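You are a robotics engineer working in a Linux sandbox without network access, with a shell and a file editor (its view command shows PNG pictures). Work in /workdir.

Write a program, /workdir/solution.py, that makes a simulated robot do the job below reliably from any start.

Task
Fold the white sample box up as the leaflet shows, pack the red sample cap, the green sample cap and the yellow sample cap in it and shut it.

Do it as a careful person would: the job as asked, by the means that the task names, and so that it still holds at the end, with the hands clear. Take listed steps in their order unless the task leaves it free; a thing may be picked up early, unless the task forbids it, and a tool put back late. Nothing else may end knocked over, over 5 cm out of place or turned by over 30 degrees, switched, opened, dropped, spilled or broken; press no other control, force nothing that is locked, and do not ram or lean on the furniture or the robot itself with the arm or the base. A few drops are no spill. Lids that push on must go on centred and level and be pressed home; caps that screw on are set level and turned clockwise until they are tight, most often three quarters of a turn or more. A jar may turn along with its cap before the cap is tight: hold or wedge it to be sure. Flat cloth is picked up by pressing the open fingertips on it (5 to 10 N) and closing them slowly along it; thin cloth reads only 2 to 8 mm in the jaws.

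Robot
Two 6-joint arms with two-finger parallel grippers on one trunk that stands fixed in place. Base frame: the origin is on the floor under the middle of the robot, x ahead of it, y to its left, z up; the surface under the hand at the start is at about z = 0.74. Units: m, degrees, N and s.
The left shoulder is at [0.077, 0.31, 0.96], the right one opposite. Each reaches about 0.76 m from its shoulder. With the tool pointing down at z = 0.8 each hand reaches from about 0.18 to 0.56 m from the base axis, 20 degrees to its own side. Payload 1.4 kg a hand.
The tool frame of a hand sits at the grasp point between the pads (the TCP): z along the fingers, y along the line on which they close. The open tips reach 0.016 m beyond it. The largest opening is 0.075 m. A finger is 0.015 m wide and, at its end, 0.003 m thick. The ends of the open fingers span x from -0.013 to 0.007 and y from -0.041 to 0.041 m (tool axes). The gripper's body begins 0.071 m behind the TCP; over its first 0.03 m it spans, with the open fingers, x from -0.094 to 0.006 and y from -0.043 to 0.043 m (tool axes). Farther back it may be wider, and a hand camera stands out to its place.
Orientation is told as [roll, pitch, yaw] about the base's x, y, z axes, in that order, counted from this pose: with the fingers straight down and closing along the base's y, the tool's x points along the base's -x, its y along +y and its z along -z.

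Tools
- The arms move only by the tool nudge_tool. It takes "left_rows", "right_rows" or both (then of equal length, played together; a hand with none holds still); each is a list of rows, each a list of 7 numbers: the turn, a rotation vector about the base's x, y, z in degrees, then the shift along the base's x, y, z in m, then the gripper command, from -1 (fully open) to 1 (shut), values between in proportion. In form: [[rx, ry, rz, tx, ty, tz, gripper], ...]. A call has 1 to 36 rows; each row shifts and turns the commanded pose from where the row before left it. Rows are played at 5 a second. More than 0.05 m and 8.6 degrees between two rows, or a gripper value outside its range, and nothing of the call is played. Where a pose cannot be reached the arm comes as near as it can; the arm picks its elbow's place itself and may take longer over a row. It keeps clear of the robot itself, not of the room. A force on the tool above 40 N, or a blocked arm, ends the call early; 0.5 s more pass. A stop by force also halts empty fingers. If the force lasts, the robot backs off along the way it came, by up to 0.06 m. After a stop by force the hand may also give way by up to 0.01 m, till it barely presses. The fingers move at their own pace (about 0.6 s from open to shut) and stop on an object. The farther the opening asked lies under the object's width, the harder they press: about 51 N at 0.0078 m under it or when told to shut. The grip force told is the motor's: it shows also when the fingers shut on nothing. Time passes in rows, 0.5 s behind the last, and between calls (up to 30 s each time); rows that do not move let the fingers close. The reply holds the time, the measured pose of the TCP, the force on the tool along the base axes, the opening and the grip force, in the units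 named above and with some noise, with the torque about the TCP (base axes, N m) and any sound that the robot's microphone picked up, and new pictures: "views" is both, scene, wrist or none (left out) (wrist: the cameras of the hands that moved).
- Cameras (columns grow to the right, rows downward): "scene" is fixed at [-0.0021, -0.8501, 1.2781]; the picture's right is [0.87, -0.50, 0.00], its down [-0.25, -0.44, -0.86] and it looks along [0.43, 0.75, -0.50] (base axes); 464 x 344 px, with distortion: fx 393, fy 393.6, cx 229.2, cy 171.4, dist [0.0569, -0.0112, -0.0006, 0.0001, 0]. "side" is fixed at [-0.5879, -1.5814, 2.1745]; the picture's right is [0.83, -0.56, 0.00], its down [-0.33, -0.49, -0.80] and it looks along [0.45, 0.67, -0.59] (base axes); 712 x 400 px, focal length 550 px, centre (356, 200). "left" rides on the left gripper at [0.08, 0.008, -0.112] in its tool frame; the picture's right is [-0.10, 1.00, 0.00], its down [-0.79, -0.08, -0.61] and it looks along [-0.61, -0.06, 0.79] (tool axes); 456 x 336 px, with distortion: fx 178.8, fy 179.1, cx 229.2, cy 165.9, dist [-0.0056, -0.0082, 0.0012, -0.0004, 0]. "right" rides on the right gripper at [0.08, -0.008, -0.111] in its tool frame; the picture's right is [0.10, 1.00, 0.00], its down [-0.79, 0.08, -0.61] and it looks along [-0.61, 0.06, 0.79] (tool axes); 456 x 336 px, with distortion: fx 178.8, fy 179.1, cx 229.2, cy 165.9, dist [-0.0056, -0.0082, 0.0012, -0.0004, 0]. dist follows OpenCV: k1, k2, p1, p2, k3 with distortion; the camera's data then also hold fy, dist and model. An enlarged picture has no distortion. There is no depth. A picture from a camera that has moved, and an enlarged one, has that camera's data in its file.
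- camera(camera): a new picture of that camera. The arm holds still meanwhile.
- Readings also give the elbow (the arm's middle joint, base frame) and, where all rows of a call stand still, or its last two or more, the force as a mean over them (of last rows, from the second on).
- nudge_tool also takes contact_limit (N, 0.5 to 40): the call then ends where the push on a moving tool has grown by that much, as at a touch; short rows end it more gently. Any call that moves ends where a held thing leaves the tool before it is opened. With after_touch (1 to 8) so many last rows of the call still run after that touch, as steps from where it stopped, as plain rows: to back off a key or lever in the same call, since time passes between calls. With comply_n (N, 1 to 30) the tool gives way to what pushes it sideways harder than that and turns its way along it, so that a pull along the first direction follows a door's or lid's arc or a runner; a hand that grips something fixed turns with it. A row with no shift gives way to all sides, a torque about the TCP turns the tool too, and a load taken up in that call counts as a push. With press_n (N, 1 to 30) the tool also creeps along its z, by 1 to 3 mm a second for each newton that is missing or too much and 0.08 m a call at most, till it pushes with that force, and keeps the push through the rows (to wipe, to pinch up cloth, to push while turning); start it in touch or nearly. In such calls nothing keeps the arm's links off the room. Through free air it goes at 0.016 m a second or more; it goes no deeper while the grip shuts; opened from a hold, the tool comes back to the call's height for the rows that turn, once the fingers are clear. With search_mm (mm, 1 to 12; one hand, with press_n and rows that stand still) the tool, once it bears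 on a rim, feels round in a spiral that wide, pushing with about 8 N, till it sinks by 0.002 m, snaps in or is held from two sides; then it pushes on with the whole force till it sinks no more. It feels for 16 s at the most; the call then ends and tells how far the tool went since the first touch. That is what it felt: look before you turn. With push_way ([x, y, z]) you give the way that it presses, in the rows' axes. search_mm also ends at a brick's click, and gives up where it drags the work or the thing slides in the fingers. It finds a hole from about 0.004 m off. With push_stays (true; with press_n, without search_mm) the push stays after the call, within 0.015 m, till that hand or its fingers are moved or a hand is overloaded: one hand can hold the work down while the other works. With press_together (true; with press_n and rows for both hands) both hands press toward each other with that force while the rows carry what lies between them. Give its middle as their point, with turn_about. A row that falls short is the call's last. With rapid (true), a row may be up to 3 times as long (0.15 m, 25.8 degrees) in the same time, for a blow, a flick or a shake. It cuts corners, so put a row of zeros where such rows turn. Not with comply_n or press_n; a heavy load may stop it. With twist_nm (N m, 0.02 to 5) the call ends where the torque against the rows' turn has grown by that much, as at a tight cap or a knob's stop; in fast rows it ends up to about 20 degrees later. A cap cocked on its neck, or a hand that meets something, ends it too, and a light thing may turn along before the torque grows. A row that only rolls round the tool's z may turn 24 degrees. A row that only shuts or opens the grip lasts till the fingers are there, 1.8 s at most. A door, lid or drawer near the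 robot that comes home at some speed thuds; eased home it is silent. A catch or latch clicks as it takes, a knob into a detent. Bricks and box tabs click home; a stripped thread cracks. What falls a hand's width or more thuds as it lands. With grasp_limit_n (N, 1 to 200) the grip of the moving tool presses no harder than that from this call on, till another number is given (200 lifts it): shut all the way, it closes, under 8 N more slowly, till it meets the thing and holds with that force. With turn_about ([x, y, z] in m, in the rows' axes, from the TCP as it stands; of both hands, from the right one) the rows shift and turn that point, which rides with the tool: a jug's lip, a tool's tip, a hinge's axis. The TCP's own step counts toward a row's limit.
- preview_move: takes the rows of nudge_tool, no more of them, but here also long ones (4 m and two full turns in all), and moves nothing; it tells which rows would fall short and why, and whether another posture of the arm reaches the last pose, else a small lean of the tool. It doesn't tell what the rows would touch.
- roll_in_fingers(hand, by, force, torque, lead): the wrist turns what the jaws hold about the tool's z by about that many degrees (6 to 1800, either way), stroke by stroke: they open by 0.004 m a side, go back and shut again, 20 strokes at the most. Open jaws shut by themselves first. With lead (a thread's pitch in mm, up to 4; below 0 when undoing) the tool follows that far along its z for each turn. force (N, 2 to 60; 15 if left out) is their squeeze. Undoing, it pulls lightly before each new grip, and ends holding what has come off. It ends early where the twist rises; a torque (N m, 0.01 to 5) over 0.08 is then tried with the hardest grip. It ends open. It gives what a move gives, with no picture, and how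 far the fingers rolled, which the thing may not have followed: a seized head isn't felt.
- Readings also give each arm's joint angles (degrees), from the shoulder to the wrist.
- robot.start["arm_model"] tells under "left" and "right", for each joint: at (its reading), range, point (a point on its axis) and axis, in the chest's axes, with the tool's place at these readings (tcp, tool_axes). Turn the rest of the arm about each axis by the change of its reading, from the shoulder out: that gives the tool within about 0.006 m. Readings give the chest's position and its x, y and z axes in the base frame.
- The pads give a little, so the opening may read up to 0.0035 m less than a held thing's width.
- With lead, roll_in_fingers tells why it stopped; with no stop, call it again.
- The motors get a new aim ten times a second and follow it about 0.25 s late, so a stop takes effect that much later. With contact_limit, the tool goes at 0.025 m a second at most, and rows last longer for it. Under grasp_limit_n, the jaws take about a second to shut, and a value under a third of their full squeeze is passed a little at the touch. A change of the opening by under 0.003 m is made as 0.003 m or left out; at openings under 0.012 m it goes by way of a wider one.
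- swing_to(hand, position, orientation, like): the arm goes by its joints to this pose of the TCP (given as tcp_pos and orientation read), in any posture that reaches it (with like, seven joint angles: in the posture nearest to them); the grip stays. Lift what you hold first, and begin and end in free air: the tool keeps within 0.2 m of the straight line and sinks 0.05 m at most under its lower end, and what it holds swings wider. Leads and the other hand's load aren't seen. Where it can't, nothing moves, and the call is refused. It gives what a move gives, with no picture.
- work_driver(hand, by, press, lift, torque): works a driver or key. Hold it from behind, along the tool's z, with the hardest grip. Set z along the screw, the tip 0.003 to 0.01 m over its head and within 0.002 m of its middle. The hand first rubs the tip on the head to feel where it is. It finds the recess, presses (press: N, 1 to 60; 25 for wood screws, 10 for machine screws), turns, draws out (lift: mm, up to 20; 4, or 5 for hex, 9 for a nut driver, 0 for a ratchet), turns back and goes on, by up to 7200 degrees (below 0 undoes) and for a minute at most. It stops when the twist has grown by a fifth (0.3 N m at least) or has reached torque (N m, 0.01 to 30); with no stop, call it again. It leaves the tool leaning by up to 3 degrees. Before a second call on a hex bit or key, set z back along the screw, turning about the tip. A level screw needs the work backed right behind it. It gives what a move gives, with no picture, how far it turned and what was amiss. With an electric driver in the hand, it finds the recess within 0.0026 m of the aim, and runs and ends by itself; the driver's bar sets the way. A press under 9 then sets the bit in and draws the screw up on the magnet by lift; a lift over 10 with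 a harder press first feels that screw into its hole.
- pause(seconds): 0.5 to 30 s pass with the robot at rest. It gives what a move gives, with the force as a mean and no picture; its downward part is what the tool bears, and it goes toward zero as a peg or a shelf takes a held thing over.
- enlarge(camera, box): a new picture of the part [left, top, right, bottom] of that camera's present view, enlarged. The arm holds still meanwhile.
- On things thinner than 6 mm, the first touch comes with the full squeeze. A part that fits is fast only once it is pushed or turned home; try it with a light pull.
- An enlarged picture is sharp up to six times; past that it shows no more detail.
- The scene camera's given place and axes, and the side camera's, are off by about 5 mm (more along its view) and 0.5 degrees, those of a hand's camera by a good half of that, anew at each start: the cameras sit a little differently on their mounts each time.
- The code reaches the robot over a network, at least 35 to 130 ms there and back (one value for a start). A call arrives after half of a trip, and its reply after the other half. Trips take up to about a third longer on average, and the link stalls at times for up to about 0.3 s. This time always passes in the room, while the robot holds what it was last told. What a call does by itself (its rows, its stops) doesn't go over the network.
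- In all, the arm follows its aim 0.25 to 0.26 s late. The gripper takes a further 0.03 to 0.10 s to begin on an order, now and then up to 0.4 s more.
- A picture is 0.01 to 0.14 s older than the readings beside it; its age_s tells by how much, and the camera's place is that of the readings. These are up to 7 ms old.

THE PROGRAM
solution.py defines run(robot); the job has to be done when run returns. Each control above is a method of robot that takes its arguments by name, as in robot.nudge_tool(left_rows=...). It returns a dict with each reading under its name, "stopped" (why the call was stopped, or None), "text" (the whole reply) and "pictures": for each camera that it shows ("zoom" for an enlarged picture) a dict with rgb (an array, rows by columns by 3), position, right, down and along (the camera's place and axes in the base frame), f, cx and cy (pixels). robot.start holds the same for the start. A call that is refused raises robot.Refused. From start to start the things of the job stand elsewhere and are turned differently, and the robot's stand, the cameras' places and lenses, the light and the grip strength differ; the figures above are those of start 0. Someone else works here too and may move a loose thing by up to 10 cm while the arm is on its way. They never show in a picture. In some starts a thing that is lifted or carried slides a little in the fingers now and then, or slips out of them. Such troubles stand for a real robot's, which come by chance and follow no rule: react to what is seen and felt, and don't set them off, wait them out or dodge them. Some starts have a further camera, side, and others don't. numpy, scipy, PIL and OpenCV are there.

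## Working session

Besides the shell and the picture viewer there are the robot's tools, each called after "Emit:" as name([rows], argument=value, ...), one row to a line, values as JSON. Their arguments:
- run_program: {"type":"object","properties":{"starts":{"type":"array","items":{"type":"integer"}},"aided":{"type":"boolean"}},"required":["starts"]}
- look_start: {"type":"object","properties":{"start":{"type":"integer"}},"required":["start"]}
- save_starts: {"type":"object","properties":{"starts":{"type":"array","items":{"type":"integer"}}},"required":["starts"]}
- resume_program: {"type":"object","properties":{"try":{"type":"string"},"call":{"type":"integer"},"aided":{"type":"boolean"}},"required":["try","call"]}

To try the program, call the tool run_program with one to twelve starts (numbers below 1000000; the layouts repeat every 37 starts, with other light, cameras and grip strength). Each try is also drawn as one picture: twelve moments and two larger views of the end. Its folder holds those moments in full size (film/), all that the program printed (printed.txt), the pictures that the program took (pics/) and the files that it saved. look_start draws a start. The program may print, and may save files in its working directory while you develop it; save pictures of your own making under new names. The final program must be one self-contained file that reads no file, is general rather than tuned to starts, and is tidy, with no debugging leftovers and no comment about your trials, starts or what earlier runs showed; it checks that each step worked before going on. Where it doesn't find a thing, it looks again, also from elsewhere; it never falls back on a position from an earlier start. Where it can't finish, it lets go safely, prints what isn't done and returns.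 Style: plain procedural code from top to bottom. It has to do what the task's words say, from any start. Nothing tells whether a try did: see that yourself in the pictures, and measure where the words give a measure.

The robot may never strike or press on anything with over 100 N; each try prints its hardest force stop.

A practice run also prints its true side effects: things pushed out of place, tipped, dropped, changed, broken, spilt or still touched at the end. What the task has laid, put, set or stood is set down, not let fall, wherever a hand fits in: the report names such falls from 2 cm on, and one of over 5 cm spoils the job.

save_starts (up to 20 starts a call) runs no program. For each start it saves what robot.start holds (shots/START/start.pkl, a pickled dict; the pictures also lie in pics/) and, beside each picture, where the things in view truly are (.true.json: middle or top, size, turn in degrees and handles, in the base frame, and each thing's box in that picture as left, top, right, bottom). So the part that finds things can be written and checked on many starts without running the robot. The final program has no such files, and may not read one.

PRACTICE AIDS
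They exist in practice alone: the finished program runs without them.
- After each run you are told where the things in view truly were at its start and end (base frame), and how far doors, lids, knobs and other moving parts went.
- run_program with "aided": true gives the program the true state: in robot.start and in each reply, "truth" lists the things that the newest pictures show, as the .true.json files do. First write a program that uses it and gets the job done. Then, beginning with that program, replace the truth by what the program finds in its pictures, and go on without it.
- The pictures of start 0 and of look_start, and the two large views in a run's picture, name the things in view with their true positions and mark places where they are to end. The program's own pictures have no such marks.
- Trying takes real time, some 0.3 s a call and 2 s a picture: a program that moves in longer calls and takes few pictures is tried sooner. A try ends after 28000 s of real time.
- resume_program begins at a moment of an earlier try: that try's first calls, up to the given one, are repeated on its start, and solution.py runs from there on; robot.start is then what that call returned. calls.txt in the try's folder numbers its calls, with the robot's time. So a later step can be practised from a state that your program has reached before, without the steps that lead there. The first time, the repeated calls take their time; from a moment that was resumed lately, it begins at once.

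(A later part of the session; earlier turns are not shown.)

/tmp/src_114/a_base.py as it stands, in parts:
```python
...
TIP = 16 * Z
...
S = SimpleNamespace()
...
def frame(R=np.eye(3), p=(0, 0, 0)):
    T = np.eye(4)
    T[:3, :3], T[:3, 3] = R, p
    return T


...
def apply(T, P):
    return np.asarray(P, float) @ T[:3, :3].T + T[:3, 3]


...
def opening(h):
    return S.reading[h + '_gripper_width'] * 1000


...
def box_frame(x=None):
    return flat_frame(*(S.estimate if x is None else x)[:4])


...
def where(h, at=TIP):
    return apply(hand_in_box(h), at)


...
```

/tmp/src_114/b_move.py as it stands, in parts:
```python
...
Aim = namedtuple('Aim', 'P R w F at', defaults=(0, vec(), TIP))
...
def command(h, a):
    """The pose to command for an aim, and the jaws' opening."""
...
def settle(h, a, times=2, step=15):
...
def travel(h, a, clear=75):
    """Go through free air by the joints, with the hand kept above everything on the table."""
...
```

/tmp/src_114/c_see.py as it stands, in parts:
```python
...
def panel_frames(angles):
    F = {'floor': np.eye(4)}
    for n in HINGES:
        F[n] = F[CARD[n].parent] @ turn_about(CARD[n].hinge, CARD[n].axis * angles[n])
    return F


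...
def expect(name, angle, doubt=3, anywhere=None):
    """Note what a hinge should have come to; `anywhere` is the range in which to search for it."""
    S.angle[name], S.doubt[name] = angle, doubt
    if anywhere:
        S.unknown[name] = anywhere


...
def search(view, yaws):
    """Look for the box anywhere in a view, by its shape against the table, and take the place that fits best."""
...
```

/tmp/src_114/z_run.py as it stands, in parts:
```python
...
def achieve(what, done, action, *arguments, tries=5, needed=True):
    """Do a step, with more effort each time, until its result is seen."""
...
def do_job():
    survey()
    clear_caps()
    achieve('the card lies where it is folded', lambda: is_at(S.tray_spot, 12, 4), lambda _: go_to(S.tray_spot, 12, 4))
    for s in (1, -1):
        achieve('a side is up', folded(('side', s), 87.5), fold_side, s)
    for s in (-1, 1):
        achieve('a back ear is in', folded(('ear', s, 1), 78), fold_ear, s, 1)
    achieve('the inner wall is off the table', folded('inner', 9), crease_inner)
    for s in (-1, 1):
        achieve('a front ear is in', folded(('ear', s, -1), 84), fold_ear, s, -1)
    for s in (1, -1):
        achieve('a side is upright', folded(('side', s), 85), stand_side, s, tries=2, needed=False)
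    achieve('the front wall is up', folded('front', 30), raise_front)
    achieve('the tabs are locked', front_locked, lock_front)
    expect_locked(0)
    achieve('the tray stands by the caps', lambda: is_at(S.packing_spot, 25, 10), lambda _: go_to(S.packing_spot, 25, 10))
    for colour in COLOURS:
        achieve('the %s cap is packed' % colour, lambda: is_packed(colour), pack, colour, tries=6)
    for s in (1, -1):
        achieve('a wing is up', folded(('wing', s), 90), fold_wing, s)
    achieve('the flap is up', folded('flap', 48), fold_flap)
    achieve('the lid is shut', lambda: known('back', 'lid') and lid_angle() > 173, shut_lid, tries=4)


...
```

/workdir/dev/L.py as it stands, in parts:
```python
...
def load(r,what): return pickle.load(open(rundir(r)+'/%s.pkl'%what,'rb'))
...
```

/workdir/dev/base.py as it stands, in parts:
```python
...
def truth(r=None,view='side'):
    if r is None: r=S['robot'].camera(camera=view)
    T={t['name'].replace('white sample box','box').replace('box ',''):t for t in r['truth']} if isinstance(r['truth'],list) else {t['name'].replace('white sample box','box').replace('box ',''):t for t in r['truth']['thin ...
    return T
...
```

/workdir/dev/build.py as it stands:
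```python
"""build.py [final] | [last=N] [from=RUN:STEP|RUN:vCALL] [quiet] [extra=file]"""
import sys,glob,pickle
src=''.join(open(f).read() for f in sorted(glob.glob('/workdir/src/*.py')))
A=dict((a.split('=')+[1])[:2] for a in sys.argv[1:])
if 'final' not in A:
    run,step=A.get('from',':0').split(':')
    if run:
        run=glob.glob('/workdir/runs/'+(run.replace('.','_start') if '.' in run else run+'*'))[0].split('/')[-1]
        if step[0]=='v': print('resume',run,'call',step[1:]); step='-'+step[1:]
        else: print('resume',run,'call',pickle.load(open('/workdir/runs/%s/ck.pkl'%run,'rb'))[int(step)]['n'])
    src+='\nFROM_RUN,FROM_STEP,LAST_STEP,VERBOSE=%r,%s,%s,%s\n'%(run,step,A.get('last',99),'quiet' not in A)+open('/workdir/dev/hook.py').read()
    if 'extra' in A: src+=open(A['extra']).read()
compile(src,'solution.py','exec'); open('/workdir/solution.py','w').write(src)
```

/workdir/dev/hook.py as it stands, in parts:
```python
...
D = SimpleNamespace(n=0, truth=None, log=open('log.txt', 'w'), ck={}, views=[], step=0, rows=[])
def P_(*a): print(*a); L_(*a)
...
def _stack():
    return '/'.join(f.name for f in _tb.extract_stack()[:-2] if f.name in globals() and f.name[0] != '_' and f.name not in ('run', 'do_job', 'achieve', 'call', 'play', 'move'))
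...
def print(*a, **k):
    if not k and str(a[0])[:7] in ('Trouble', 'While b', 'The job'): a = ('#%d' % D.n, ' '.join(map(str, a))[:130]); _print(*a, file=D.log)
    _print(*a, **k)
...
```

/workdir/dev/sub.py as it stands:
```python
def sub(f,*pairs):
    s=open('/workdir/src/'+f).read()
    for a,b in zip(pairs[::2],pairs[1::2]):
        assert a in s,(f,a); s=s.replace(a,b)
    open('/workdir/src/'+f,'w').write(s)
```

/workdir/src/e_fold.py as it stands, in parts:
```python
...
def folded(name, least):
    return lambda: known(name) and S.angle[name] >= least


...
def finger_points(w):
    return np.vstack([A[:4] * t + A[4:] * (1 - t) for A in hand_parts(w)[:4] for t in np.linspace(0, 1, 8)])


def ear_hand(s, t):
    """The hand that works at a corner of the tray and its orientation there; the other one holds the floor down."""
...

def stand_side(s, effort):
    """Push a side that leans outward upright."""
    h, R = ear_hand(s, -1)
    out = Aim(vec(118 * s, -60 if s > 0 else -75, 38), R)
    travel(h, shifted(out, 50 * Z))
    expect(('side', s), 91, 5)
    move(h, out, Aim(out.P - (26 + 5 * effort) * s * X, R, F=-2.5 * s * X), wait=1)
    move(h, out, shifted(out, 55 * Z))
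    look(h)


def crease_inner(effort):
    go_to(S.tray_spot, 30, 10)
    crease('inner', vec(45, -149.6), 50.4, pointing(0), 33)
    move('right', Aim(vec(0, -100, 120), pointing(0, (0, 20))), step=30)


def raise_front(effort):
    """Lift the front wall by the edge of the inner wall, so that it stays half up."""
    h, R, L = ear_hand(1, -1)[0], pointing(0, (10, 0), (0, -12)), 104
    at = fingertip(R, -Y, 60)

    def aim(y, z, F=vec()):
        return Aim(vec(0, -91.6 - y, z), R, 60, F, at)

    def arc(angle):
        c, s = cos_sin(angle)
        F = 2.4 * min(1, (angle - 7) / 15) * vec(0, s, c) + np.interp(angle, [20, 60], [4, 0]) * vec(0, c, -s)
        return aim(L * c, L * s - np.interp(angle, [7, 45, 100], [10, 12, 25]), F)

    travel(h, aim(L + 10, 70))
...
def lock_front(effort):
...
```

```bash
cd /workdir; cat > dev/x6.py <<'EOF'
_play0 = play
def play(*a, **k):
    st=_stack()
    on = ('roll_front' in st or 'work_tabs' in st) and 'travel' not in st and where("left")[1] > -90 and where("left")[2] < 60
    _play0(*a, **k, **(dict(views='scene') if on else {}))
    if on:
        T=D.truth
        P_(' '.join(map(str,['#%d' % D.n, '%.1f' % S.reading['clock'], where('left').round(0), 'w%.0f' % opening('left'), 'F', (np.array(S.reading['left_contact_force']) @ box_frame()[:3, :3]).round(0), '|', *['%.0f' % T[k]['now'] if k in T else '-' for k in ('fw','wt','iw','rs','ls','rfe','lfe')], 'click' * S.clicked])).replace('. ',' ').replace('.]',']').replace('  ',' ').replace('  ',' '))
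_wt = work_tabs
def work_tabs(*a):
    _wt(*a); raise SystemExit
def do_job():
    lock_front(0)
EOF
python3 dev/build.py from=114.18:13 extra=dev/x6.py; python3 - <<'EOF'
import pickle
R=pickle.load(open('/workdir/runs/114_start18/rows.pkl','rb'))
print([(r[0],round(r[4]['clock'],1)) for r in R if 350<r[0]<364])
EOF
```

```text
resume 114_start18 call 338
[(351, 564.7), (352, 565.9), (353, 567.2), (354, 568.4), (355, 569.7), (356, 570.9), (357, 572.0), (358, 573.2), (359, 575.5), (360, 577.4), (361, 579.7), (362, 582.2), (363, 584.8)]
```

Emit:
resume_program(try="114_start18", call=338, aided=true)

```text
start 18: the program ran to its end; ended at 596 s after 31 calls; force stops 0; side effects: sample carton is still touched; sample carton inner is still touched; picture: runs/115_start18/film.png
truly, at the start (base frame, m): white sample box middle [0.415, -0.091, 0.741], turned 166.0 degrees; red sample cap middle [0.341, 0.253, 0.753], turned 147.0 degrees; white sample box inside top [0.415, -0.093, 0.743], turned 166.0 degrees; green sample cap middle [0.492, 0.227, 0.753], turned 130.0 degrees; yellow sample cap middle [0.651, 0.242, 0.753], turned -137.0 degrees; white sample box right side middle [0.306, -0.065, 0.741], turned to -0.0 degrees (shut 90.0, open 0.0); white sample box right back ear middle [0.279, -0.178, 0.741], turned to 0.0 degrees (shut 90.0, open 0.0); white sample box right front ear middle [0.334, 0.049, 0.741], turned to -0.0 degrees (shut 90.0, open 0.0); white sample box back wall middle [0.388, -0.205, 0.741], turned to -0.0 degrees (shut 90.0, open 0.0); white sample box front wall middle [0.442, 0.023, 0.741], turned to -0.0 degrees (shut 90.0, open 0.0); purple paste jar middle [0.335, 0.395, 0.759], turned -90.0 degrees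; white sample box inner wall middle [0.456, 0.079, 0.741], turned to -0.0 degrees (shut 90.0, open 0.0); white sample box wall top middle [0.449, 0.051, 0.741], turned to -0.0 degrees (shut 90.0, open 0.0); white sample box right lid wing middle [0.261, -0.293, 0.741], turned to 0.0 degrees (shut 90.0, open 0.0); white sample box left side middle [0.524, -0.117, 0.741], turned to 0.0 degrees (shut 90.0, open 0.0); white sample box lid middle [0.361, -0.314, 0.741], turned to 0.0 degrees (shut 90.0, open 0.0)
truly, at the end (base frame, m): white sample box middle [0.393, -0.136, 0.741], turned 177.0 degrees; red sample cap middle [0.341, 0.253, 0.753], turned 147.0 degrees; white sample box inside top [0.392, -0.138, 0.743], turned 177.0 degrees; green sample cap middle [0.492, 0.227, 0.753], turned 130.0 degrees; yellow sample cap middle [0.651, 0.242, 0.753], turned -137.0 degrees; white sample box inner wall middle [0.396, -0.055, 0.771], turned to 104.6 degrees (shut 90.0, open 0.0); white sample box front wall middle [0.397, -0.044, 0.767], turned to 89.1 degrees (shut 90.0, open 0.0); white sample box wall top middle [0.397, -0.047, 0.794], turned to 63.3 degrees (shut 90.0, open 0.0); white sample box right front ear middle [0.34, -0.045, 0.766], turned to 89.6 degrees (shut 90.0, open 0.0); white sample box left front ear middle [0.453, -0.05, 0.766], turned to 89.6 degrees (shut 90.0, open 0.0); white sample box right back ear middle [0.331, -0.22, 0.766], turned to 93.1 degrees (shut 90.0, open 0.0); white sample box left back ear middle [0.446, -0.229, 0.766], turned to 85.2 degrees (shut 90.0, open 0.0); white sample box back wall middle [0.387, -0.253, 0.741], turned to 0.0 degrees (shut 90.0, open 0.0); white sample box right side middle [0.307, -0.132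, 0.767], turned to 91.5 degrees (shut 90.0, open 0.0); white sample box left side middle [0.478, -0.14, 0.767], turned to 91.5 degrees (shut 90.0, open 0.0); white sample box lid middle [0.382, -0.365, 0.741], turned to -0.0 degrees (shut 90.0, open 0.0)
truly, parts that move: white sample box right side turns from 90 (shut) to 0 (open) degrees: -0 at the start, -0 to 160.9 on the way, 91.5 at the end; white sample box right back ear turns from 90 (shut) to 0 (open) degrees: 0 at the start, -78.2 to 172 on the way, 93.1 at the end; white sample box right front ear turns from 90 (shut) to 0 (open) degrees: -0 at the start, -78.2 to 172 on the way, 89.6 at the end; white sample box back wall turns from 90 (shut) to 0 (open) degrees: -0 at the start, -0 to 0.6 on the way, 0 at the end; white sample box front wall turns from 90 (shut) to 0 (open) degrees: -0 at the start, -0.1 to 90.8 on the way, 89.1 at the end; white sample box inner wall turns from 90 (shut) to 0 (open) degrees: -0 at the start, -0.5 to 114.6 on the way, 104.6 at the end; white sample box wall top turns from 90 (shut) to 0 (open) degrees: -0 at the start, -0.1 to 73.8 on the way, 63.3 at the end; white sample box right lid wing turns from 90 (shut) to 0 (open) degrees: 0 at the start, 0 to 0 on the way, 0 at the end
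#352 565.6 [ 1 -83 49] w59 F [-0 -5 2] | 91 27 32 92 92 97 97 
#353 566.9 [ 1 -74 50] w59 F [-0 -3 2] | 91 38 31 92 92 97 97 
#354 568.2 [ 1 -71 50] w54 F [ 0 -2 2] | 91 47 31 92 92 97 97 
#355 569.4 [ 1 -68 47] w50 F [ 1 -2 3] | 91 57 31 92 92 97 97 
#356 570.7 [ 0 -68 43] w46 F [ 1 -3 5] | 91 65 35 92 92 94 94 
#357 571.7 [ -1 -70 37] w43 F [ 2 -2 4] | 90 68 46 92 92 94 93 
#358 573.0 [ -5 -74 20] w40 F [-0 1 3] | 90 71 67 92 92 94 93 
#359 575.2 [ -4 -86 20] w12 F [-0 -2 2] | 90 69 105 92 92 90 90 
#360 577.0 [ -3 -87 19] w11 F [ 2 -5 2] | 90 74 106 92 92 90 90 
#361 579.3 [ -4 -86 19] w12 F [-2 3 4] | 90 66 110 91 91 90 90 
#362 581.9 [ -3 -88 18] w12 F [ 1 -4 3] | 90 73 107 92 92 90 90 
#363 584.4 [ -4 -86 18] w12 F [-2 1 5] | 90 64 112 91 91 90 90 
#364 587.0 [ -3 -88 17] w14 F [ 0 -4 3] | 90 73 107 92 92 90 90 
#365 589.5 [ -4 -87 17] w11 F [-1 3 4] | 90 65 112 91 91 90 90 
#367 592.4 [ -3 -88 18] w13 F [ 1 -5 1] | 90 70 110 92 92 90 90 
#368 594.0 [ -3 -87 16] w9 F [-0 -1 2] | 90 65 115 92 92 90 90 
#369 595.5 [ -2 -85 10] w20 F [-1 -0 1] | 89 63 105 92 92 90 90 
calls 369 clock 595.5
```

```bash
cd /workdir; sed -n 1,75p src/c_see.py
```

```text
# ---------------------------------------------------------------- the card

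def panel(parent, corners, folds, cuts=()):
    """A convex panel of the flat card; its first edge is its hinge. `cuts` are further edges: start, end, outward."""
    V = np.array(corners, float)
    E = np.roll(V, -1, 0) - V
    N = unit(E[:, ::-1] * [1, -1])
    N *= np.sign(((V - V.mean(0)) * N).sum(1))[:, None]
    edges = [(V[i], E[i], N[i], i in folds) for i in range(len(V))]
    edges += [(np.array(a), np.subtract(b, a), n, False) for a, b, n in cuts]
    rim = []
    for start, e, n, fold in edges:
        k = max(1, int(norm(e) / 5))
        rim += [(*(start + e * (j + 0.5) / k), *n, fold) for j in range(k)]
    return SimpleNamespace(parent=parent, corners=V, normals=N, offsets=(V * N).sum(1), rim=np.array(rim),
                           axis=np.cross(vec(*-N[0]), Z), hinge=vec(*V[0], 1.5))


def band(parent, half, y0, y1, folds, end=None, cuts=()):
    return panel(parent, [(-half, y0), (half, y0), (end or half, y1), (-(end or half), y1)], folds, cuts)


def card_model():
    slots = [((x, -84.5 + 2.4 * s), (x + 36, -84.5 + 2.4 * s), (0, -s)) for x in (-65.5, 29.5) for s in (1, -1)]
    tabs = [((x, -200), (x + 34, -200), (0, -1)) for x in (-64, 30)]
    card = {'floor': band(None, 86.4, -91.6, 91.6, (0, 1, 2, 3), cuts=slots),
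            'front': band('floor', 88, -91.6, -142.6, (0, 2)),
            'top': band('front', 83.5, -142.6, -149.6, (0, 2)),
            'inner': band('top', 83.5, -149.6, -197, (0,), 82, tabs),
            'back': band('floor', 87, 91.6, 142.6, (0, 2)),
            'lid': band('back', 82, 142.6, 316, (0, 1, 2, 3)),
            'flap': band('lid', 77, 316, 359, (0,), 66)}
    inner = card['inner']
    inner.rim = inner.rim[(inner.rim[:, 1] != -197) | (np.abs(np.abs(inner.rim[:, 0]) - 47) > 19)]
    for s in (1, -1):
        def ear(t, end):
            corners = [(89.7, 88.2), (136.1, 88.2), (136.1, 127), (126, end), (89.7, end)]
            return panel(('side', s), np.multiply(corners, (s, t)), (0,))
        wing = [(82, 146), (82, 309), (125.5, 292), (125.5, 196.5), (116, 175), (103, 159), (93, 151.5)]
        side = [(86.4, -88.2), (86.4, 88.2), (138, 88.2), (138, -88.2)]
        card['side', s] = panel('floor', np.multiply(side, (s, 1)), (0, 1, 3))
        card['ear', s, -1], card['ear', s, 1] = ear(-1, 147), ear(1, 145.5)
        card['wing', s] = panel('lid', np.multiply(wing, (s, 1)), (0,))
    return card


CARD = card_model()
PANELS = list(CARD)
HINGES = PANELS[1:]


def carried_by(name):
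    """The panel and all that hang on it."""
    return [name] + [k for n in HINGES if CARD[n].parent == name for k in carried_by(n)]


def panel_frames(angles):
    F = {'floor': np.eye(4)}
    for n in HINGES:
        F[n] = F[CARD[n].parent] @ turn_about(CARD[n].hinge, CARD[n].axis * angles[n])
    return F


def card_corners(angles):
    F = panel_frames(angles)
    return [apply(F[n], np.c_[p.corners, np.full(len(p.corners), 1.5)]) for n, p in CARD.items()]


def first_hit(F, eye, P, own, grow):
    """How far along the rays from the eye to P (1 at P) another panel is met."""
    nearest = np.full(len(P), np.inf)
    for j, (n, p) in enumerate(CARD.items()):
        e, D = apply(inv(F[n]), eye), (P - eye) @ F[n][:3, :3]
        t = (1.5 - e[2]) / np.where(np.abs(D[:, 2]) < 1e-6, 1e-6, D[:, 2])
        inside = ((e[:2] + t[:, None] * D[:, :2]) @ p.normals.T < p.offsets + grow).all(1)
```

```bash
cd /workdir; cat > dev/sides.py <<'EOF'
import pickle,glob,sys,re
for d in sorted(glob.glob('/workdir/runs/*')):
    n=d.split('/')[-1]
    if not any(n.startswith(p) for p in sys.argv[1:]): continue
    try: ck=pickle.load(open(d+'/ck.pkl','rb')); V=pickle.load(open(d+'/views.pkl','rb'))
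    except Exception as e: continue
    out=[]
    for st in (4,5,7,9,10,12,13,14):
        if st not in ck: out.append('   -   '); continue
        vs=[v for v in V if v['n']<=ck[st]['n'] and v['truth']]
        def last(k):
            for v in vs[::-1]:
                if k in v['truth'] and 'now' in v['truth'][k]: return v['truth'][k]['now']
            return -1
        out.append('%d:%.1f/%.1f'%(st,last('rs'),last('ls')))
    log=open(d+'/log.txt').read()
    m=re.search(r'13@(\d+) the tabs are locked x(\d)',log); c=re.search(r'#(\d+) HEARD',log)
    print(n,*out,'x'+m[2] if m else '', int(c[1])-int(m[1]) if m and c else 'NOCLICK')
EOF
python3 dev/sides.py 08 098 110 114
```

```text
080_start2 4:-1.0/-1.0 5:-1.0/-1.0 7:-1.0/-1.0 9:-1.0/-1.0 10:-1.0/-1.0 12:-1.0/-1.0 13:-1.0/-1.0 14:-1.0/-1.0  NOCLICK
081_start2 4:-1.0/-1.0 5:-1.0/-1.0 7:-1.0/-1.0 9:-1.0/-1.0 10:-1.0/-1.0 12:-1.0/-1.0 13:-1.0/-1.0 14:-1.0/-1.0  NOCLICK
082_start2 4:-1.0/-1.0 5:-1.0/-1.0 7:-1.0/-1.0 9:-1.0/-1.0 10:-1.0/-1.0 12:-1.0/-1.0 13:-1.0/-1.0 14:-1.0/-1.0  NOCLICK
083_start0    -       -       -       -       -       -       -       -     NOCLICK
083_start13    -       -       -       -       -       -       -       -     NOCLICK
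083_start14    -       -       -       -       -       -       -       -     NOCLICK
083_start4    -       -       -       -       -       -       -       -     NOCLICK
084_start14    -       -       -       -       -       -       -       -     NOCLICK
085_start14    -       -       -       -       -       -       -       -     NOCLICK
086_start0 4:90.0/0.0 5:89.4/87.9    -       -       -       -       -       -     NOCLICK
086_start13 4:90.5/0.0 5:89.9/83.8    -       -       -       -       -       -     NOCLICK
086_start14 4:89.5/0.0 5:89.0/87.9    -       -       -       -       -       -     NOCLICK
086_start4 4:89.2/0.0 5:89.0/83.8    -       -       -       -       -       -     NOCLICK
087_start0 4:90.7/0.0 5:90.5/89.8 7:82.8/82.7 9:82.8/74.5 10:72.7/74.5 12:91.5/90.7 13:91.5/90.6 14:90.9/90.0 x1 NOCLICK
087_start1 4:90.6/0.0 5:90.0/89.8 7:77.1/82.7 9:77.6/76.7 10:72.6/76.7 12:91.4/90.6 13:91.4/90.6 14:91.0/90.2 x1 27
087_start10 4:89.8/0.0 5:89.5/86.3 7:82.6/80.8 9:82.8/73.6 10:71.8/73.6    -       -       -     NOCLICK
087_start13 4:90.6/0.0 5:90.4/89.2 7:82.8/82.4 9:82.8/75.3 10:72.6/75.3 12:91.4/90.0 13:91.4/90.0 14:91.0/89.9 x1 27
087_start14 4:90.2/0.0 5:89.6/94.5 7:82.7/83.2 9:82.7/76.5 10:72.2/76.5 12:91.0/91.9 13:91.0/91.9    -    x4 NOCLICK
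087_start4 4:90.2/0.0 5:89.7/95.4 7:71.9/83.2 9:72.1/78.9 10:72.2/78.9 12:91.0/91.9 13:91.0/91.9    -    x4 NOCLICK
088_start0 4:-1.0/-1.0 5:-1.0/-1.0 7:-1.0/-1.0 9:-1.0/-1.0 10:-1.0/-1.0 12:-1.0/-1.0 13:-1.0/-1.0    -    x1 NOCLICK
098_start10 4:91.0/0.0 5:90.8/90.8 7:82.5/82.7 9:82.5/76.7 10:73.1/76.7 12:91.8/91.6 13:91.8/91.6 14:91.2/91.2 x1 28
098_start16 4:91.8/0.0 5:91.1/91.9 7:73.5/83.0 9:74.0/75.3 10:73.9/75.3 12:91.9/91.9 13:91.9/91.9 14:91.3/91.3 x1 26
098_start24 4:91.8/0.0 5:91.6/91.6 7:83.0/82.9 9:83.0/75.3 10:73.9/75.3 12:91.9/91.9 13:91.9/91.9 14:91.3/91.3 x1 26
098_start33 4:92.0/0.0 5:91.7/94.7 7:79.0/83.2 9:79.3/77.8 10:74.0/77.8 12:91.9/91.9 13:91.9/91.9 14:91.4/91.5 x1 24
098_start4 4:91.6/0.0 5:91.4/89.5 7:73.3/82.2 9:73.6/75.5 10:73.7/75.5 12:91.9/90.3 13:91.9/90.3 14:91.3/89.9 x1 26
098_start8 4:92.2/0.0 5:92.0/91.9 7:80.5/83.0 9:80.7/77.5 10:74.2/77.5 12:91.9/91.9 13:91.9/91.9    -    x5 NOCLICK
110_start11 4:91.7/0.0 5:91.3/92.2 7:73.3/83.0 9:73.6/75.2 10:73.7/75.2 12:91.9/91.9 13:91.9/91.9 14:91.2/91.3 x1 28
110_start12 4:92.3/0.0 5:92.1/91.3 7:83.0/82.9 9:83.0/76.1 10:74.4/76.1 12:91.9/91.9 13:91.9/91.9 14:91.3/91.3 x1 43
110_start15 4:92.1/0.0 5:91.8/91.5 7:79.4/82.9 9:79.4/77.1 10:74.2/77.1 12:91.9/91.9 13:91.9/91.9 14:91.3/91.3 x1 34
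110_start17 4:92.5/0.0 5:92.0/95.0 7:83.0/83.3 9:83.1/79.6 10:74.5/79.6 12:91.9/91.9 13:91.9/91.9 14:91.3/91.4 x2 80
110_start2 4:92.7/0.0 5:92.5/92.8 7:83.1/83.0 9:83.1/78.8 10:74.7/78.8 12:91.9/91.9 13:91.9/91.9    -    x5 NOCLICK
110_start5 4:92.1/0.0 5:91.5/90.5 7:80.0/82.6 9:80.4/75.6 10:74.1/75.6 12:91.9/91.3 13:91.9/91.3 14:91.1/90.5 x1 NOCLICK
110_start6 4:92.0/0.0 5:91.8/90.8 7:82.9/82.6 9:83.0/76.9 10:74.0/76.9 12:91.9/91.6 13:91.9/91.6 14:91.3/91.0 x1 44
110_start9 4:92.0/0.0 5:91.8/91.1 7:73.7/82.8 9:74.1/78.6 10:74.1/78.6 12:91.9/91.9 13:91.9/91.9 14:91.1/91.0 x1 NOCLICK
114_start18 4:91.7/0.0 5:91.3/91.6 7:82.9/82.8 9:82.9/76.9 10:73.8/76.9 12:91.9/91.9 13:91.9/91.9    -    x5 NOCLICK
114_start19 4:92.3/0.0 5:92.1/92.3 7:80.9/83.0 9:81.0/76.3 10:74.3/76.3 12:91.9/91.9 13:91.9/91.9 14:91.3/91.3 x1 26
114_start20 4:92.4/0.0 5:91.7/91.5 7:82.4/82.9 9:83.0/77.6 10:74.4/77.6 12:91.9/91.9 13:91.9/91.9    -    x5 NOCLICK
114_start21 4:90.9/0.0 5:90.6/95.7 7:82.7/83.3 9:82.7/77.7 10:73.0/77.8 12:91.7/91.9 13:91.7/91.9 14:91.3/91.4 x1 26
114_start22 4:90.3/0.0 5:89.8/95.9 7:82.4/83.3 9:82.4/78.4 10:72.4/78.4 12:91.1/91.9 13:91.1/91.9 14:90.8/91.4 x1 26
114_start23 4:92.0/0.0 5:91.8/91.8 7:73.6/82.9 9:74.1/74.9 10:74.0/74.9 12:91.9/91.9 13:91.9/91.9    -    x5 NOCLICK
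114_start25 4:92.2/0.0 5:91.7/91.6 7:73.8/82.9 9:74.2/79.0 10:74.3/79.0 12:91.9/91.9 13:91.9/91.9 14:91.3/91.3 x1 24
114_start26 4:91.9/0.0 5:91.6/90.7 7:80.6/82.6 9:81.5/76.9 10:74.0/76.9 12:91.9/91.5 13:91.9/91.5 14:91.3/91.2 x1 26
```

```bash
cd /workdir; sed -n 75,330p src/c_see.py
```

```text
        inside = ((e[:2] + t[:, None] * D[:, :2]) @ p.normals.T < p.offsets + grow).all(1)
        nearest = np.where(inside & (t > 0) & (own != j), np.minimum(nearest, t), nearest)
    return nearest


def outline(view, C, angles, leave_out=()):
    """Points at which a camera at C sees white card end against the table or a cut edge. Undersides are too dark."""
    F, eye, rows = panel_frames(angles), C[:3, 3], []
    for j, (n, p) in enumerate(CARD.items()):
        e, k = apply(inv(F[n]), eye), len(p.rim)
        up = np.sign(e[2] - 1.5)
        if n not in leave_out and up * F[n][2, 2] > -0.4:
            P, N = np.c_[p.rim[:, :2], np.full(k, 1.5 + 1.5 * up)], np.c_[p.rim[:, 2:4], np.zeros(k)]
            out = unit(np.cross(np.cross(N, Z), e - P))
            out *= np.sign(np.einsum('ni,ni->n', out, N - 0.05 * up * Z))[:, None]
            rows.append(np.c_[apply(F[n], P), apply(F[n], P - 3 * up * Z), out @ F[n][:3, :3].T, np.full(k, j),
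                              p.rim[:, 4], -3 * up * out[:, 2], 45 * (out * N).sum(1)])
    A = np.vstack(rows)
    Q = apply(inv(C), A[:, :3])
    A = A[(Q[:, 2] > 20) & (np.abs(Q[:, :2]).max(1) < 1.6 * Q[:, 2]) & (sample(view.hidden, project(view, Q), 1) < 0.01)]
    P, back, out, (own, fold, cut_width, face_width) = A[:, :3], A[:, 3:6], A[:, 6:9], A[:, 9:].T
    far = norm(P - eye, axis=1)
    pixel = far / view.f
    aside = 3 * out * pixel[:, None]
    seen = first_hit(F, eye, P, own, 1) > 1 - 2.5 / far
    cut = (fold == 0) & (cut_width > 1.2 * pixel) & (first_hit(F, eye, (P + 2 * back) / 3, own, 0.3) > 1 - 1 / far)
    white = (face_width > 3 * pixel) | np.isfinite(first_hit(F, eye, P - aside, own, -1))
    first = seen & white & (cut | np.isinf(first_hit(F, eye, P + aside, own, 1)))
    behind = first_hit(F, eye, back + aside, own, -1)
    second = seen & cut & np.isfinite(behind) & (behind > 1 + 8 / far)
    ok = np.r_[np.flatnonzero(first), np.flatnonzero(second)]
    P, out = np.vstack([P[first], back[second]]), np.vstack([out[first], -out[second]])
    Q = apply(inv(C), P)
    U = project(view, Q)
    D = np.stack([(project(view, Q + 0.01 * r) - U) / 0.01 for r in C[:3, :3]], -1)
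    across = unit(np.einsum('nij,nj->ni', D, np.cross(out, P - eye))[:, ::-1] * [1, -1])
    across *= np.sign(np.einsum('ni,nij,nj->n', across, D, out))[:, None]
    return SimpleNamespace(P=P, U=U, across=across, gradient=np.einsum('ni,nij->nj', across, D), frames=F,
                           panel=own[ok].astype(int), noise=np.hypot(0.6, (0.5 + 0.5 * fold[ok]) / pixel[ok]))


# ---------------------------------------------------------------- pictures

def project(view, Q):
    z = np.maximum(Q[..., 2], 1e-6)
    x, y = np.clip(Q[..., 0] / z, -1.9, 1.9), np.clip(Q[..., 1] / z, -1.9, 1.9)
    k1, k2, p1, p2, k3 = view.dist
    r = x * x + y * y
    return np.stack([view.f * (x * k + 2 * p1 * x * y + p2 * (r + 2 * x * x)) + view.cx,
                     view.fy * (y * k + p1 * (r + 2 * y * y) + 2 * p2 * x * y) + view.cy], -1)


def sample(image, U, outside=0):
    V = U.reshape(-1, 2).astype(np.float32)
    grid = np.vstack([V, np.zeros((1000 - len(V) % 1000, 2), np.float32)]).reshape(-1, 1000, 2)
    values = cv2.remap(image.astype(np.float32), grid, None, cv2.INTER_LINEAR, borderValue=outside)
    return values.ravel()[:len(V)].reshape(U.shape[:-1])


def peak_shift(profile, i):
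    k = np.arange(len(i))
    i = np.clip(i, 1, profile.shape[1] - 2)
    a, b, c = profile[k, i - 1], profile[k, i], profile[k, i + 1]
    return np.clip(0.5 * (a - c) / np.minimum(a - 2 * b + c, -1e-6), -1, 1)


def make_view(h, picture):
    """A picture split into what tells white card from brown table, with the robot's own parts masked."""
    rgb = cv2.GaussianBlur(picture['rgb'].astype(np.float32), (0, 0), 0.6)
    R, G, B = rgb.transpose(2, 0, 1)
    warm, off = (R - B) / (R + B + 20), np.abs(G - (R + B) / 2)
    brown = (warm > 0.19) & (warm < 0.6) & (off < 0.2 * (R - B))
    ratio = np.median(B[brown] / R[brown]) if brown.sum() > 500 else 0.45
    view = SimpleNamespace(h=h, T=read_pose(h), q=read_joints(h), w=opening(h), rgb=rgb, warm=warm, brown=brown,
                           white=B - ratio * R, pale=(np.abs(warm - 0.02) < 0.14) & (off < 0.08 * G + 4) & (G > 85),
                           f=picture['f'], fy=picture.get('fy', picture['f']), cx=picture['cx'], cy=picture['cy'],
                           dist=picture.get('dist', np.zeros(5)))
    if h not in S.mount:
        axes = nearest_rotation(np.array([picture[k] for k in ('right', 'down', 'along')]).T)
        S.mount[h] = inv(view.T) @ frame(axes, np.array(picture['position']) * 1000)
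    if view.w > 50 and len(S.mounts_seen[h]) < 5:
        S.mounts_seen[h].append(fit_mount(view))
        places, weights = zip(*S.mounts_seen[h])
        S.mount[h][:3, 3] = np.average(places, 0, np.array(weights) ** 8 + 1e-9)
    o = other(h)
    T, points, _ = forward(o, read_joints(o))
    cube = 40 * np.array([(x, y, z) for x in (1, -1) for y in (1, -1) for z in (1, -1)])
    wrist = apply(T, (-44, 0, -150))
    links = [np.vstack([a + cube, b + cube]) for a, b in ((wrist, points[3]), (points[3], points[2]))]
    theirs = [apply(T, P) for P in hand_parts(opening(o)) + [CAMERA_BODY]] + links
    mask = np.zeros(R.shape, np.uint8)
    for P in hand_parts(view.w) + [apply(inv(view.T), P) for P in theirs]:
        Q = apply(inv(S.mount[h]), P)
        Q = Q[Q[:, 2] > 3]
        if len(Q) > 2:
            cv2.fillConvexPoly(mask, cv2.convexHull(project(view, Q).round().astype(np.int32)), 1)
    view.hidden = cv2.dilate(mask, np.ones((5, 5), np.uint8)).astype(np.float32)
    return view


def take_view(h):
    """A picture lags behind a move, so the arm rests first."""
    call('pause', seconds=0.5)
    return make_view(h, call('camera', camera=h)['pictures'][h])


def camera_pose(view, x=None):
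    return true_pose(view.h, view.T, view.q, x) @ S.mount[view.h]


def fit_mount(view):
    """Where the camera truly sits on its hand, from the outline of the open fingers; and how well that fits."""
    zi, zo = np.arange(14, -21, -3.), np.arange(14, -29, -3.)
    inner = np.c_[np.interp(-zi, [-14, -8, 20], [-7, -13, -38.4]), np.interp(-zi, [-14, 0, 20], [0.3, 0.6, 1.8]), zi]
    outer = np.c_[6 + 0 * zo, np.interp(-zo, [-14, -8, 11, 28], [2.8, 4, 7.3, 14.3]), zo]
    P = np.vstack([inner, outer, (6, 1.2, 14.9)]) + view.w / 2 * Y
    along = np.array([(0.68, 0, 0.73)] * len(zi) + [(0, -0.25, 0.97)] * len(zo) + [Y])
    out = np.array([-Y] * len(zi) + [Y] * len(zo) + [Z])
    P, along, out = [np.vstack([A, A * [1, -1, 1]]) for A in (P, along, out)]
    M, x = S.mount[view.h], vec()

    def pixels(x, P):
        return project(view, apply(inv(M), P) - x)

    for reach in (10, 7, 4, 3, 3):
        U, t = pixels(x, P), np.arange(-reach, reach + 0.1, 0.5)
        n = unit((pixels(x, P + along) - U)[:, ::-1] * [1, -1])
        n *= np.sign(((pixels(x, P + out) - U) * n).sum(1))[:, None]
        deep, inside, outside = [sample(view.rgb[..., 0], U[:, None] + (t + d)[:, None] * n[:, None])
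                                 for d in (-2, -0.8, 0.8)]
        rise = (outside - inside) * (deep < 115)
        r = t[rise.argmax(1)] + 0.5 * peak_shift(rise, rise.argmax(1))
        J, d = np.stack([((pixels(x + e, P) - U) * n).sum(1) for e in np.eye(3)], 1), vec()
        for scale in (0.5, 0.3, 0.2, 0.15):
            w = np.clip(rise.max(1) / 25, 0, 1) ** 2 / (1 + ((r - J @ d) / (scale * reach)) ** 2)
            d = np.linalg.solve(J.T @ (J * w[:, None]) + 0.01 * np.eye(3), J.T @ (w * r) - 0.01 * x)
        x = x + d
    return apply(M, x), (np.abs(r - J @ d) < 0.7).mean()


def find_edges(view, o, spread):
    """For each outline point: how far across the outline a step from white to brown or dark lies, and how clear it is."""
    t = np.arange(-np.ceil(2.5 * spread.max()) - 2, np.ceil(2.5 * spread.max()) + 2.5)
    G = o.U[:, None] + t[:, None] * o.across[:, None]
    white, warm, red, t = sample(view.white, G), sample(view.warm, G), sample(view.rgb[..., 0], G), t[2:-2]
    drop, inside = white[:, 1:-3] - white[:, 3:-1], np.minimum(warm[:, :-4], warm[:, 1:-3])
    browner = (np.maximum(warm[:, 3:-1], warm[:, 4:]) - inside) / 0.08
    darker = (0.75 - red[:, 4:] / (red[:, :-4] + 1)) / 0.15 * (red[:, :-4] > 80)
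    tint = np.clip(np.maximum(browner, darker), 0, 1)
    clear = np.clip(5 * drop / (np.maximum(white[:, :-4], white[:, 1:-3]).clip(0) + 25), 0, 1) * tint
    clear *= (inside < 0.17) & (sample(view.hidden, G, 1)[:, 2:-2] < 0.01) & (np.abs(t) <= 2.5 * spread[:, None] + 0.5)
    clear[:, 1:-1] *= (drop[:, 1:-1] >= drop[:, :-2]) & (drop[:, 1:-1] > drop[:, 2:])
    clear[:, [0, -1]] = 0
    i = (clear * np.exp(-0.5 * (t / (1.6 * spread[:, None])) ** 2)).argmax(1)
    return t[i] + peak_shift(drop, i), clear[np.arange(len(i)), i]


def unknown_panels(but=None):
    return [k for n in S.unknown if n != but for k in carried_by(n)]


def fit_card(view, C0, cov, seed=0):
    """Refine the camera's pose in the box frame, and the doubtful hinge angles, on the card's edges.

    With a seed the fit begins at a random one of the likely poses.
    """
    leave_out = unknown_panels()
    free = [n for n in HINGES if S.doubt[n] > 0 and n not in leave_out]
    moves = np.array([[p in carried_by(n) for n in free] for p in PANELS], float)
    prior = np.diag([0.] * 6 + [S.doubt[n] ** -2. for n in free])
    prior[:6, :6] = inv(cov)
    unsure = inv(prior)
    x = bool(seed) * np.linalg.cholesky(unsure) @ np.random.default_rng(seed).normal(size=len(prior))

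    def posed(x):
        return SimpleNamespace(C=frame(rot(x[3:6]) @ C0[:3, :3], C0[:3, 3] + x[:3]), shift=x[:6], hits=0, share=0, score=0,
                               angles={**S.angle, **{n: S.angle[n] + a for n, a in zip(free, x[6:])}})

    fit = posed(x)
    for turn in range(10):
        o = outline(view, fit.C, fit.angles, leave_out)
        if len(o.P) < 10:
            return fit
        swings = [np.cross(o.frames[n][:3, :3] @ CARD[n].axis, o.P - apply(o.frames[n], CARD[n].hinge)) for n in free]
        J = np.column_stack([-o.gradient, np.radians(np.cross(o.gradient, o.P - fit.C[:3, 3]))]
                            + [np.radians((s * o.gradient).sum(1)) * moves[o.panel, i] for i, s in enumerate(swings)])
        spread = np.clip(np.sqrt(np.einsum('ni,ij,nj->n', J, unsure, J)), 1.2, 9)
        r, clear = find_edges(view, o, spread)
        d = np.zeros(len(x))
        for scale in (1, 0.7, 0.5, 0.35, 0.35):
            w = clear / (6 * o.noise ** 2) / (1 + ((r - J @ d) / np.maximum(scale * spread, 1.5 * o.noise)) ** 2) ** 2
            post = inv(J.T @ (J * w[:, None]) + prior)
            d = post @ (J.T @ (w * r) - prior @ x)
        x, unsure = x + d, 0.25 * unsure + post
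        fit = posed(x)
        if turn >= 3 and np.abs(J @ d).max() < 0.3 and spread.max() < 2.5:
            break
    hit = (clear > 0.15) & (np.abs(r - J @ d) < 2.2 * o.noise)
    fit.cov, fit.doubt = post[:6, :6], dict(zip(free, np.sqrt(np.diag(post))[6:]))
    fit.hits, fit.share, fit.score = hit.sum(), hit.mean(), hit.sum() - (~hit).sum() - x @ prior @ x
    return fit


def scan_hinge(view, C, name):
    """The angle of a hinge, out of all it may have, that fits the picture best."""
    angles = np.arange(*S.unknown[name], 2.5)
    scores = -np.minimum(((angles - S.angle[name]) / 12) ** 2, 3)
    for i, a in enumerate(angles):
        o = outline(view, C, {**S.angle, name: a}, unknown_panels(but=name))
        if len(o.P):
            r, clear = find_edges(view, o, np.full(len(o.P), 1.4))
            scores[i] += (np.minimum(2 * clear, 1) * np.exp(-0.5 * (r / (o.noise + 1)) ** 2) - 0.35).sum()
    rivals = scores[np.abs(angles - angles[scores.argmax()]) > 15]
    return angles[scores.argmax()], scores.max() - (rivals.max() if len(rivals) else -np.inf)


def expect(name, angle, doubt=3, anywhere=None):
    """Note what a hinge should have come to; `anywhere` is the range in which to search for it."""
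    S.angle[name], S.doubt[name] = angle, doubt
    if anywhere:
        S.unknown[name] = anywhere


def may_have_moved(mm, degrees):
    S.cov[:3, :3] += np.diag([mm, mm, degrees]) ** 2


def predicted_camera(view):
    """The camera's pose in the box frame, how it depends on the estimate, and the estimate's covariance."""
    part = ARM_PART[view.h]
    rest = np.arange(part.stop - 6, part.stop)
    x, cov = S.estimate.copy(), S.cov.copy()
    x[rest], cov[rest], cov[:, rest] = 0, 0, 0
    cov[rest, rest] = ARM_SPREAD[-6:] ** 2
    C, H = inv(box_frame(x)) @ camera_pose(view, x), np.zeros((6, len(x)))
    for i in [0, 1, 2, 3, *range(part.start, part.stop)]:
        y = x + 0.05 * np.eye(len(x))[i]
        D = inv(box_frame(y)) @ camera_pose(view, y)
        H[:, i] = np.r_[(D - C)[:3, 3], rotvec(D @ inv(C))] / 0.05
    return C, H, x, cov


def fits(fit):
    return fit.hits >= 30 and fit.share > 0.62 or fit.hits >= 15 and fit.share > 0.85


def best_fit(view, C, H, cov):
    """Fit the card where it should be; if that isn't clearly right, also from other guesses and as if it had slid."""
    best = None
    for seed, (mm, degrees) in enumerate([(2, 0.7)] * 4 + [(14, 4)] * 20):
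        prior = cov + np.diag(np.r_[mm, mm, degrees, np.zeros(len(cov) - 3)] ** 2)
        fit = fit_card(view, C, H @ prior @ H.T, seed * (seed != 4))
        fit.prior, fit.score = prior, fit.score - 0.7 * mm - 3 * bool(seed)
        if best is None or (fits(fit), fit.score) > (fits(best), best.score):
            best = fit
```

```bash
cd /workdir; cat > dev/sides2.py <<'EOF'
import pickle,glob,sys,re,numpy as np
for d in sorted(glob.glob('/workdir/runs/*')):
    n=d.split('/')[-1]
    if not any(n.startswith(p) for p in sys.argv[1:]): continue
    try: ck=pickle.load(open(d+'/ck.pkl','rb')); V=pickle.load(open(d+'/views.pkl','rb'))
    except Exception as e: continue
    out=[]
    for v,w in zip(V,V[1:]):
        if ck[10]['n']<=v['n']<=ck[13]['n']+4:
            A=pickle.loads(w['S'])['angle'] if 0 else None
            R=[r for r in pickle.load(open(d+'/rows.pkl','rb')) if r[0]==v['n']+1][0][6]
            T=v['truth']
            out.append('%s %+.1f/%+.1f'%(v['stack'].split('/')[0][:5],R['side',1]-T.get('rs',{}).get('now',np.nan),R['side',-1]-T.get('ls',{}).get('now',np.nan)))
    print(n[4:],' | '.join(out))
EOF
python3 dev/sides2.py 110 114
```

```text
start11 fold_ +1.2/-0.4 | stand -0.2/-0.4 | stand -0.1/-0.4 | raise +0.3/-0.1 | raise +0.5/-0.1 | roll_ +0.6/-0.1
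start12 fold_ +0.6/+0.7 | stand -0.1/+0.7 | stand -0.0/-0.3 | raise -0.0/+0.2 | raise +0.4/+0.3 | roll_ +0.4/+0.4
start15 fold_ +0.8/+1.3 | stand -0.8/+1.3 | stand -0.7/-0.8 | raise -0.2/-0.4 | raise +0.2/+0.0 | roll_ +0.2/+0.5
start17 fold_ +0.3/+0.3 | stand -0.8/+0.3 | stand -0.7/-0.1 | raise -0.2/+0.2 | raise +0.2/+0.4 | roll_ +0.1/+0.5
start2 fold_ +0.9/+0.8 | stand -0.1/+0.9 | stand -0.0/-0.6 | raise -0.0/-0.1 | raise +0.3/+0.2 | roll_ +0.2/+0.3
start5 fold_ +0.1/+0.6 | stand -0.7/+0.8 | stand -0.6/+0.3 | raise -0.4/+0.5 | raise -0.0/+0.5 | roll_ -0.2/+0.4
start6 fold_ +0.7/+1.8 | stand -0.2/+2.1 | stand -0.2/+0.1 | raise -0.0/+0.5 | raise +0.2/+0.7 | roll_ +0.1/+1.0
start9 fold_ +0.6/+0.8 | stand -0.3/+0.9 | stand -0.3/+0.2 | raise -0.1/+0.5 | raise +0.1/+0.4 | roll_ +0.0/+0.4
start18 fold_ +0.5/+0.9 | stand -0.7/+0.9 | stand -0.6/-0.4 | raise -0.3/-0.0 | raise +0.0/+0.3 | lock_ -0.1/+0.6
start19 fold_ +0.6/+0.4 | stand -0.3/+0.6 | stand -0.3/-0.6 | raise -0.2/-0.2 | raise +0.2/+0.1 | lock_ +0.1/+0.3
start20 fold_ +0.4/+1.5 | stand -0.7/+1.4 | stand -0.7/-0.3 | raise -0.2/+0.2 | raise +0.1/+0.5 | lock_ -0.1/+0.6
start21 fold_ +0.9/+0.9 | stand -0.1/+0.8 | stand -0.0/-0.5 | raise +0.1/-0.1 | raise +0.7/+0.1 | lock_ +0.4/+0.3
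start22 fold_ +0.7/+0.9 | stand -0.5/+0.8 | stand -0.5/-0.2 | raise -0.2/+0.0 | raise +0.3/+0.1 | lock_ +0.3/+0.3
start23 fold_ +0.2/-0.1 | stand -0.8/-0.0 | stand -0.7/-0.2 | raise -0.3/-0.0 | raise -0.0/+0.3 | lock_ +0.1/+0.5
start25 fold_ +0.3/+0.2 | stand -0.7/+0.2 | stand -0.7/+0.0 | raise -0.3/+0.3 | raise +0.0/+0.5 | lock_ -0.1/+0.6
start26 fold_ +0.4/+0.4 | stand -0.8/+0.5 | stand -0.7/-0.2 | raise -0.3/+0.1 | raise +0.0/+0.3 | lock_ -0.0/+0.3
```

```bash
cd /workdir; python3 - <<'EOF'
s=open('src/e_fold.py').read()
i=s.index('def stand_side(s, effort):'); j=s.index('def crease_inner(effort):')
new='''def stand_side(s, effort):
    """Nudge a side upright, push by push. Leaning in it would stop the wall top, and leaning out its ear would."""
    name, (h, R) = ('side', s), ear_hand(s, -1)
    inward = 1 if S.angle[name] < 90 else -1
    fingers = (finger_points(0) - TIP) @ R.T

    def aim(angle, rise=0.):
        F = panel_frames({**S.angle, name: angle})[name]
        off = (inward * fingers[fingers[:, 2] < 16] @ F[:3, 2]).max()
        return Aim(apply(F, (124 * s, -60 if s > 0 else -70, 1.5 - inward * (1.5 + off))) + rise * Z, R)

    clear, goal = S.angle[name] - 13 * inward, 89.7 - 5 * inward
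    travel(h, aim(clear, 50))
    look(h)
    settle(h, aim(clear, 25), times=1)
    poses = [command(h, a) for a in (aim(clear, 50), aim(clear), aim(goal))]
    for _ in range(5):
        play({h: poses[1:2]}, wait=1)
        play({h: poses[2:]}, step=2.5, wait=2)
        play({h: poses[1::-1]})
        expect(name, inward * max(inward * goal, inward * S.angle[name]), 4)
        look(h)
        missing = 89.7 - S.angle[name]
        if inward * missing < 1:
            break
        poses[2] = frame(p=-0.8 * s * np.clip(missing, -6, 6) * box_frame()[:3, 0]) @ poses[2][0], 0
        goal = S.angle[name] + np.clip(missing, -6, 6)


'''
s=s[:i]+new+s[j:]
open('src/e_fold.py','w').write(s)
exec(open('/workdir/dev/sub.py').read())
sub('z_run.py',"achieve('a side is upright', folded(('side', s), 85), stand_side, s, tries=2, needed=False)","achieve('a side is upright', lambda: abs(S.angle['side', s] - 89.7) < 1.3, stand_side, s, tries=3, needed=False)")
EOF
cat > dev/x6.py <<'EOF'
_play0 = play
def play(*a, **k):
    st=_stack()
    on = ('roll_front' in st or 'work_tabs' in st) and 'travel' not in st and where("left")[1] > -73 or 'work_tabs' in st
    _play0(*a, **k, **(dict(views='scene') if on else {}))
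    if on:
        T=D.truth
        P_(' '.join(map(str,['#%d' % D.n, where('left').round(0), 'w%.0f' % opening('left'), 'F', (np.array(S.reading['left_contact_force']) @ box_frame()[:3, :3]).round(0), '|', *['%.0f' % T[k]['now'] if k in T else '-' for k in ('fw','wt','iw','rs','ls','rfe','lfe')], 'click' * S.clicked])).replace('. ',' ').replace('.]',']').replace('  ',' ').replace('  ',' '))
_wt = work_tabs
def work_tabs(*a):
    _wt(*a); raise SystemExit
_look = look
def look(h, *a, **k):
    r = _look(h, *a, **k)
    if 'stand_side' in _stack(): P_('#%d' % D.n, *['%.1f(%.1f)' % (S.angle['side', s], D.truth.get(k, {}).get('now', 0)) for s, k in ((1, 'rs'), (-1, 'ls'))])
    return r
EOF
python3 dev/build.py from=114.18:10 last=13 quiet extra=dev/x6.py
```

```text
resume 114_start18 call 316
```

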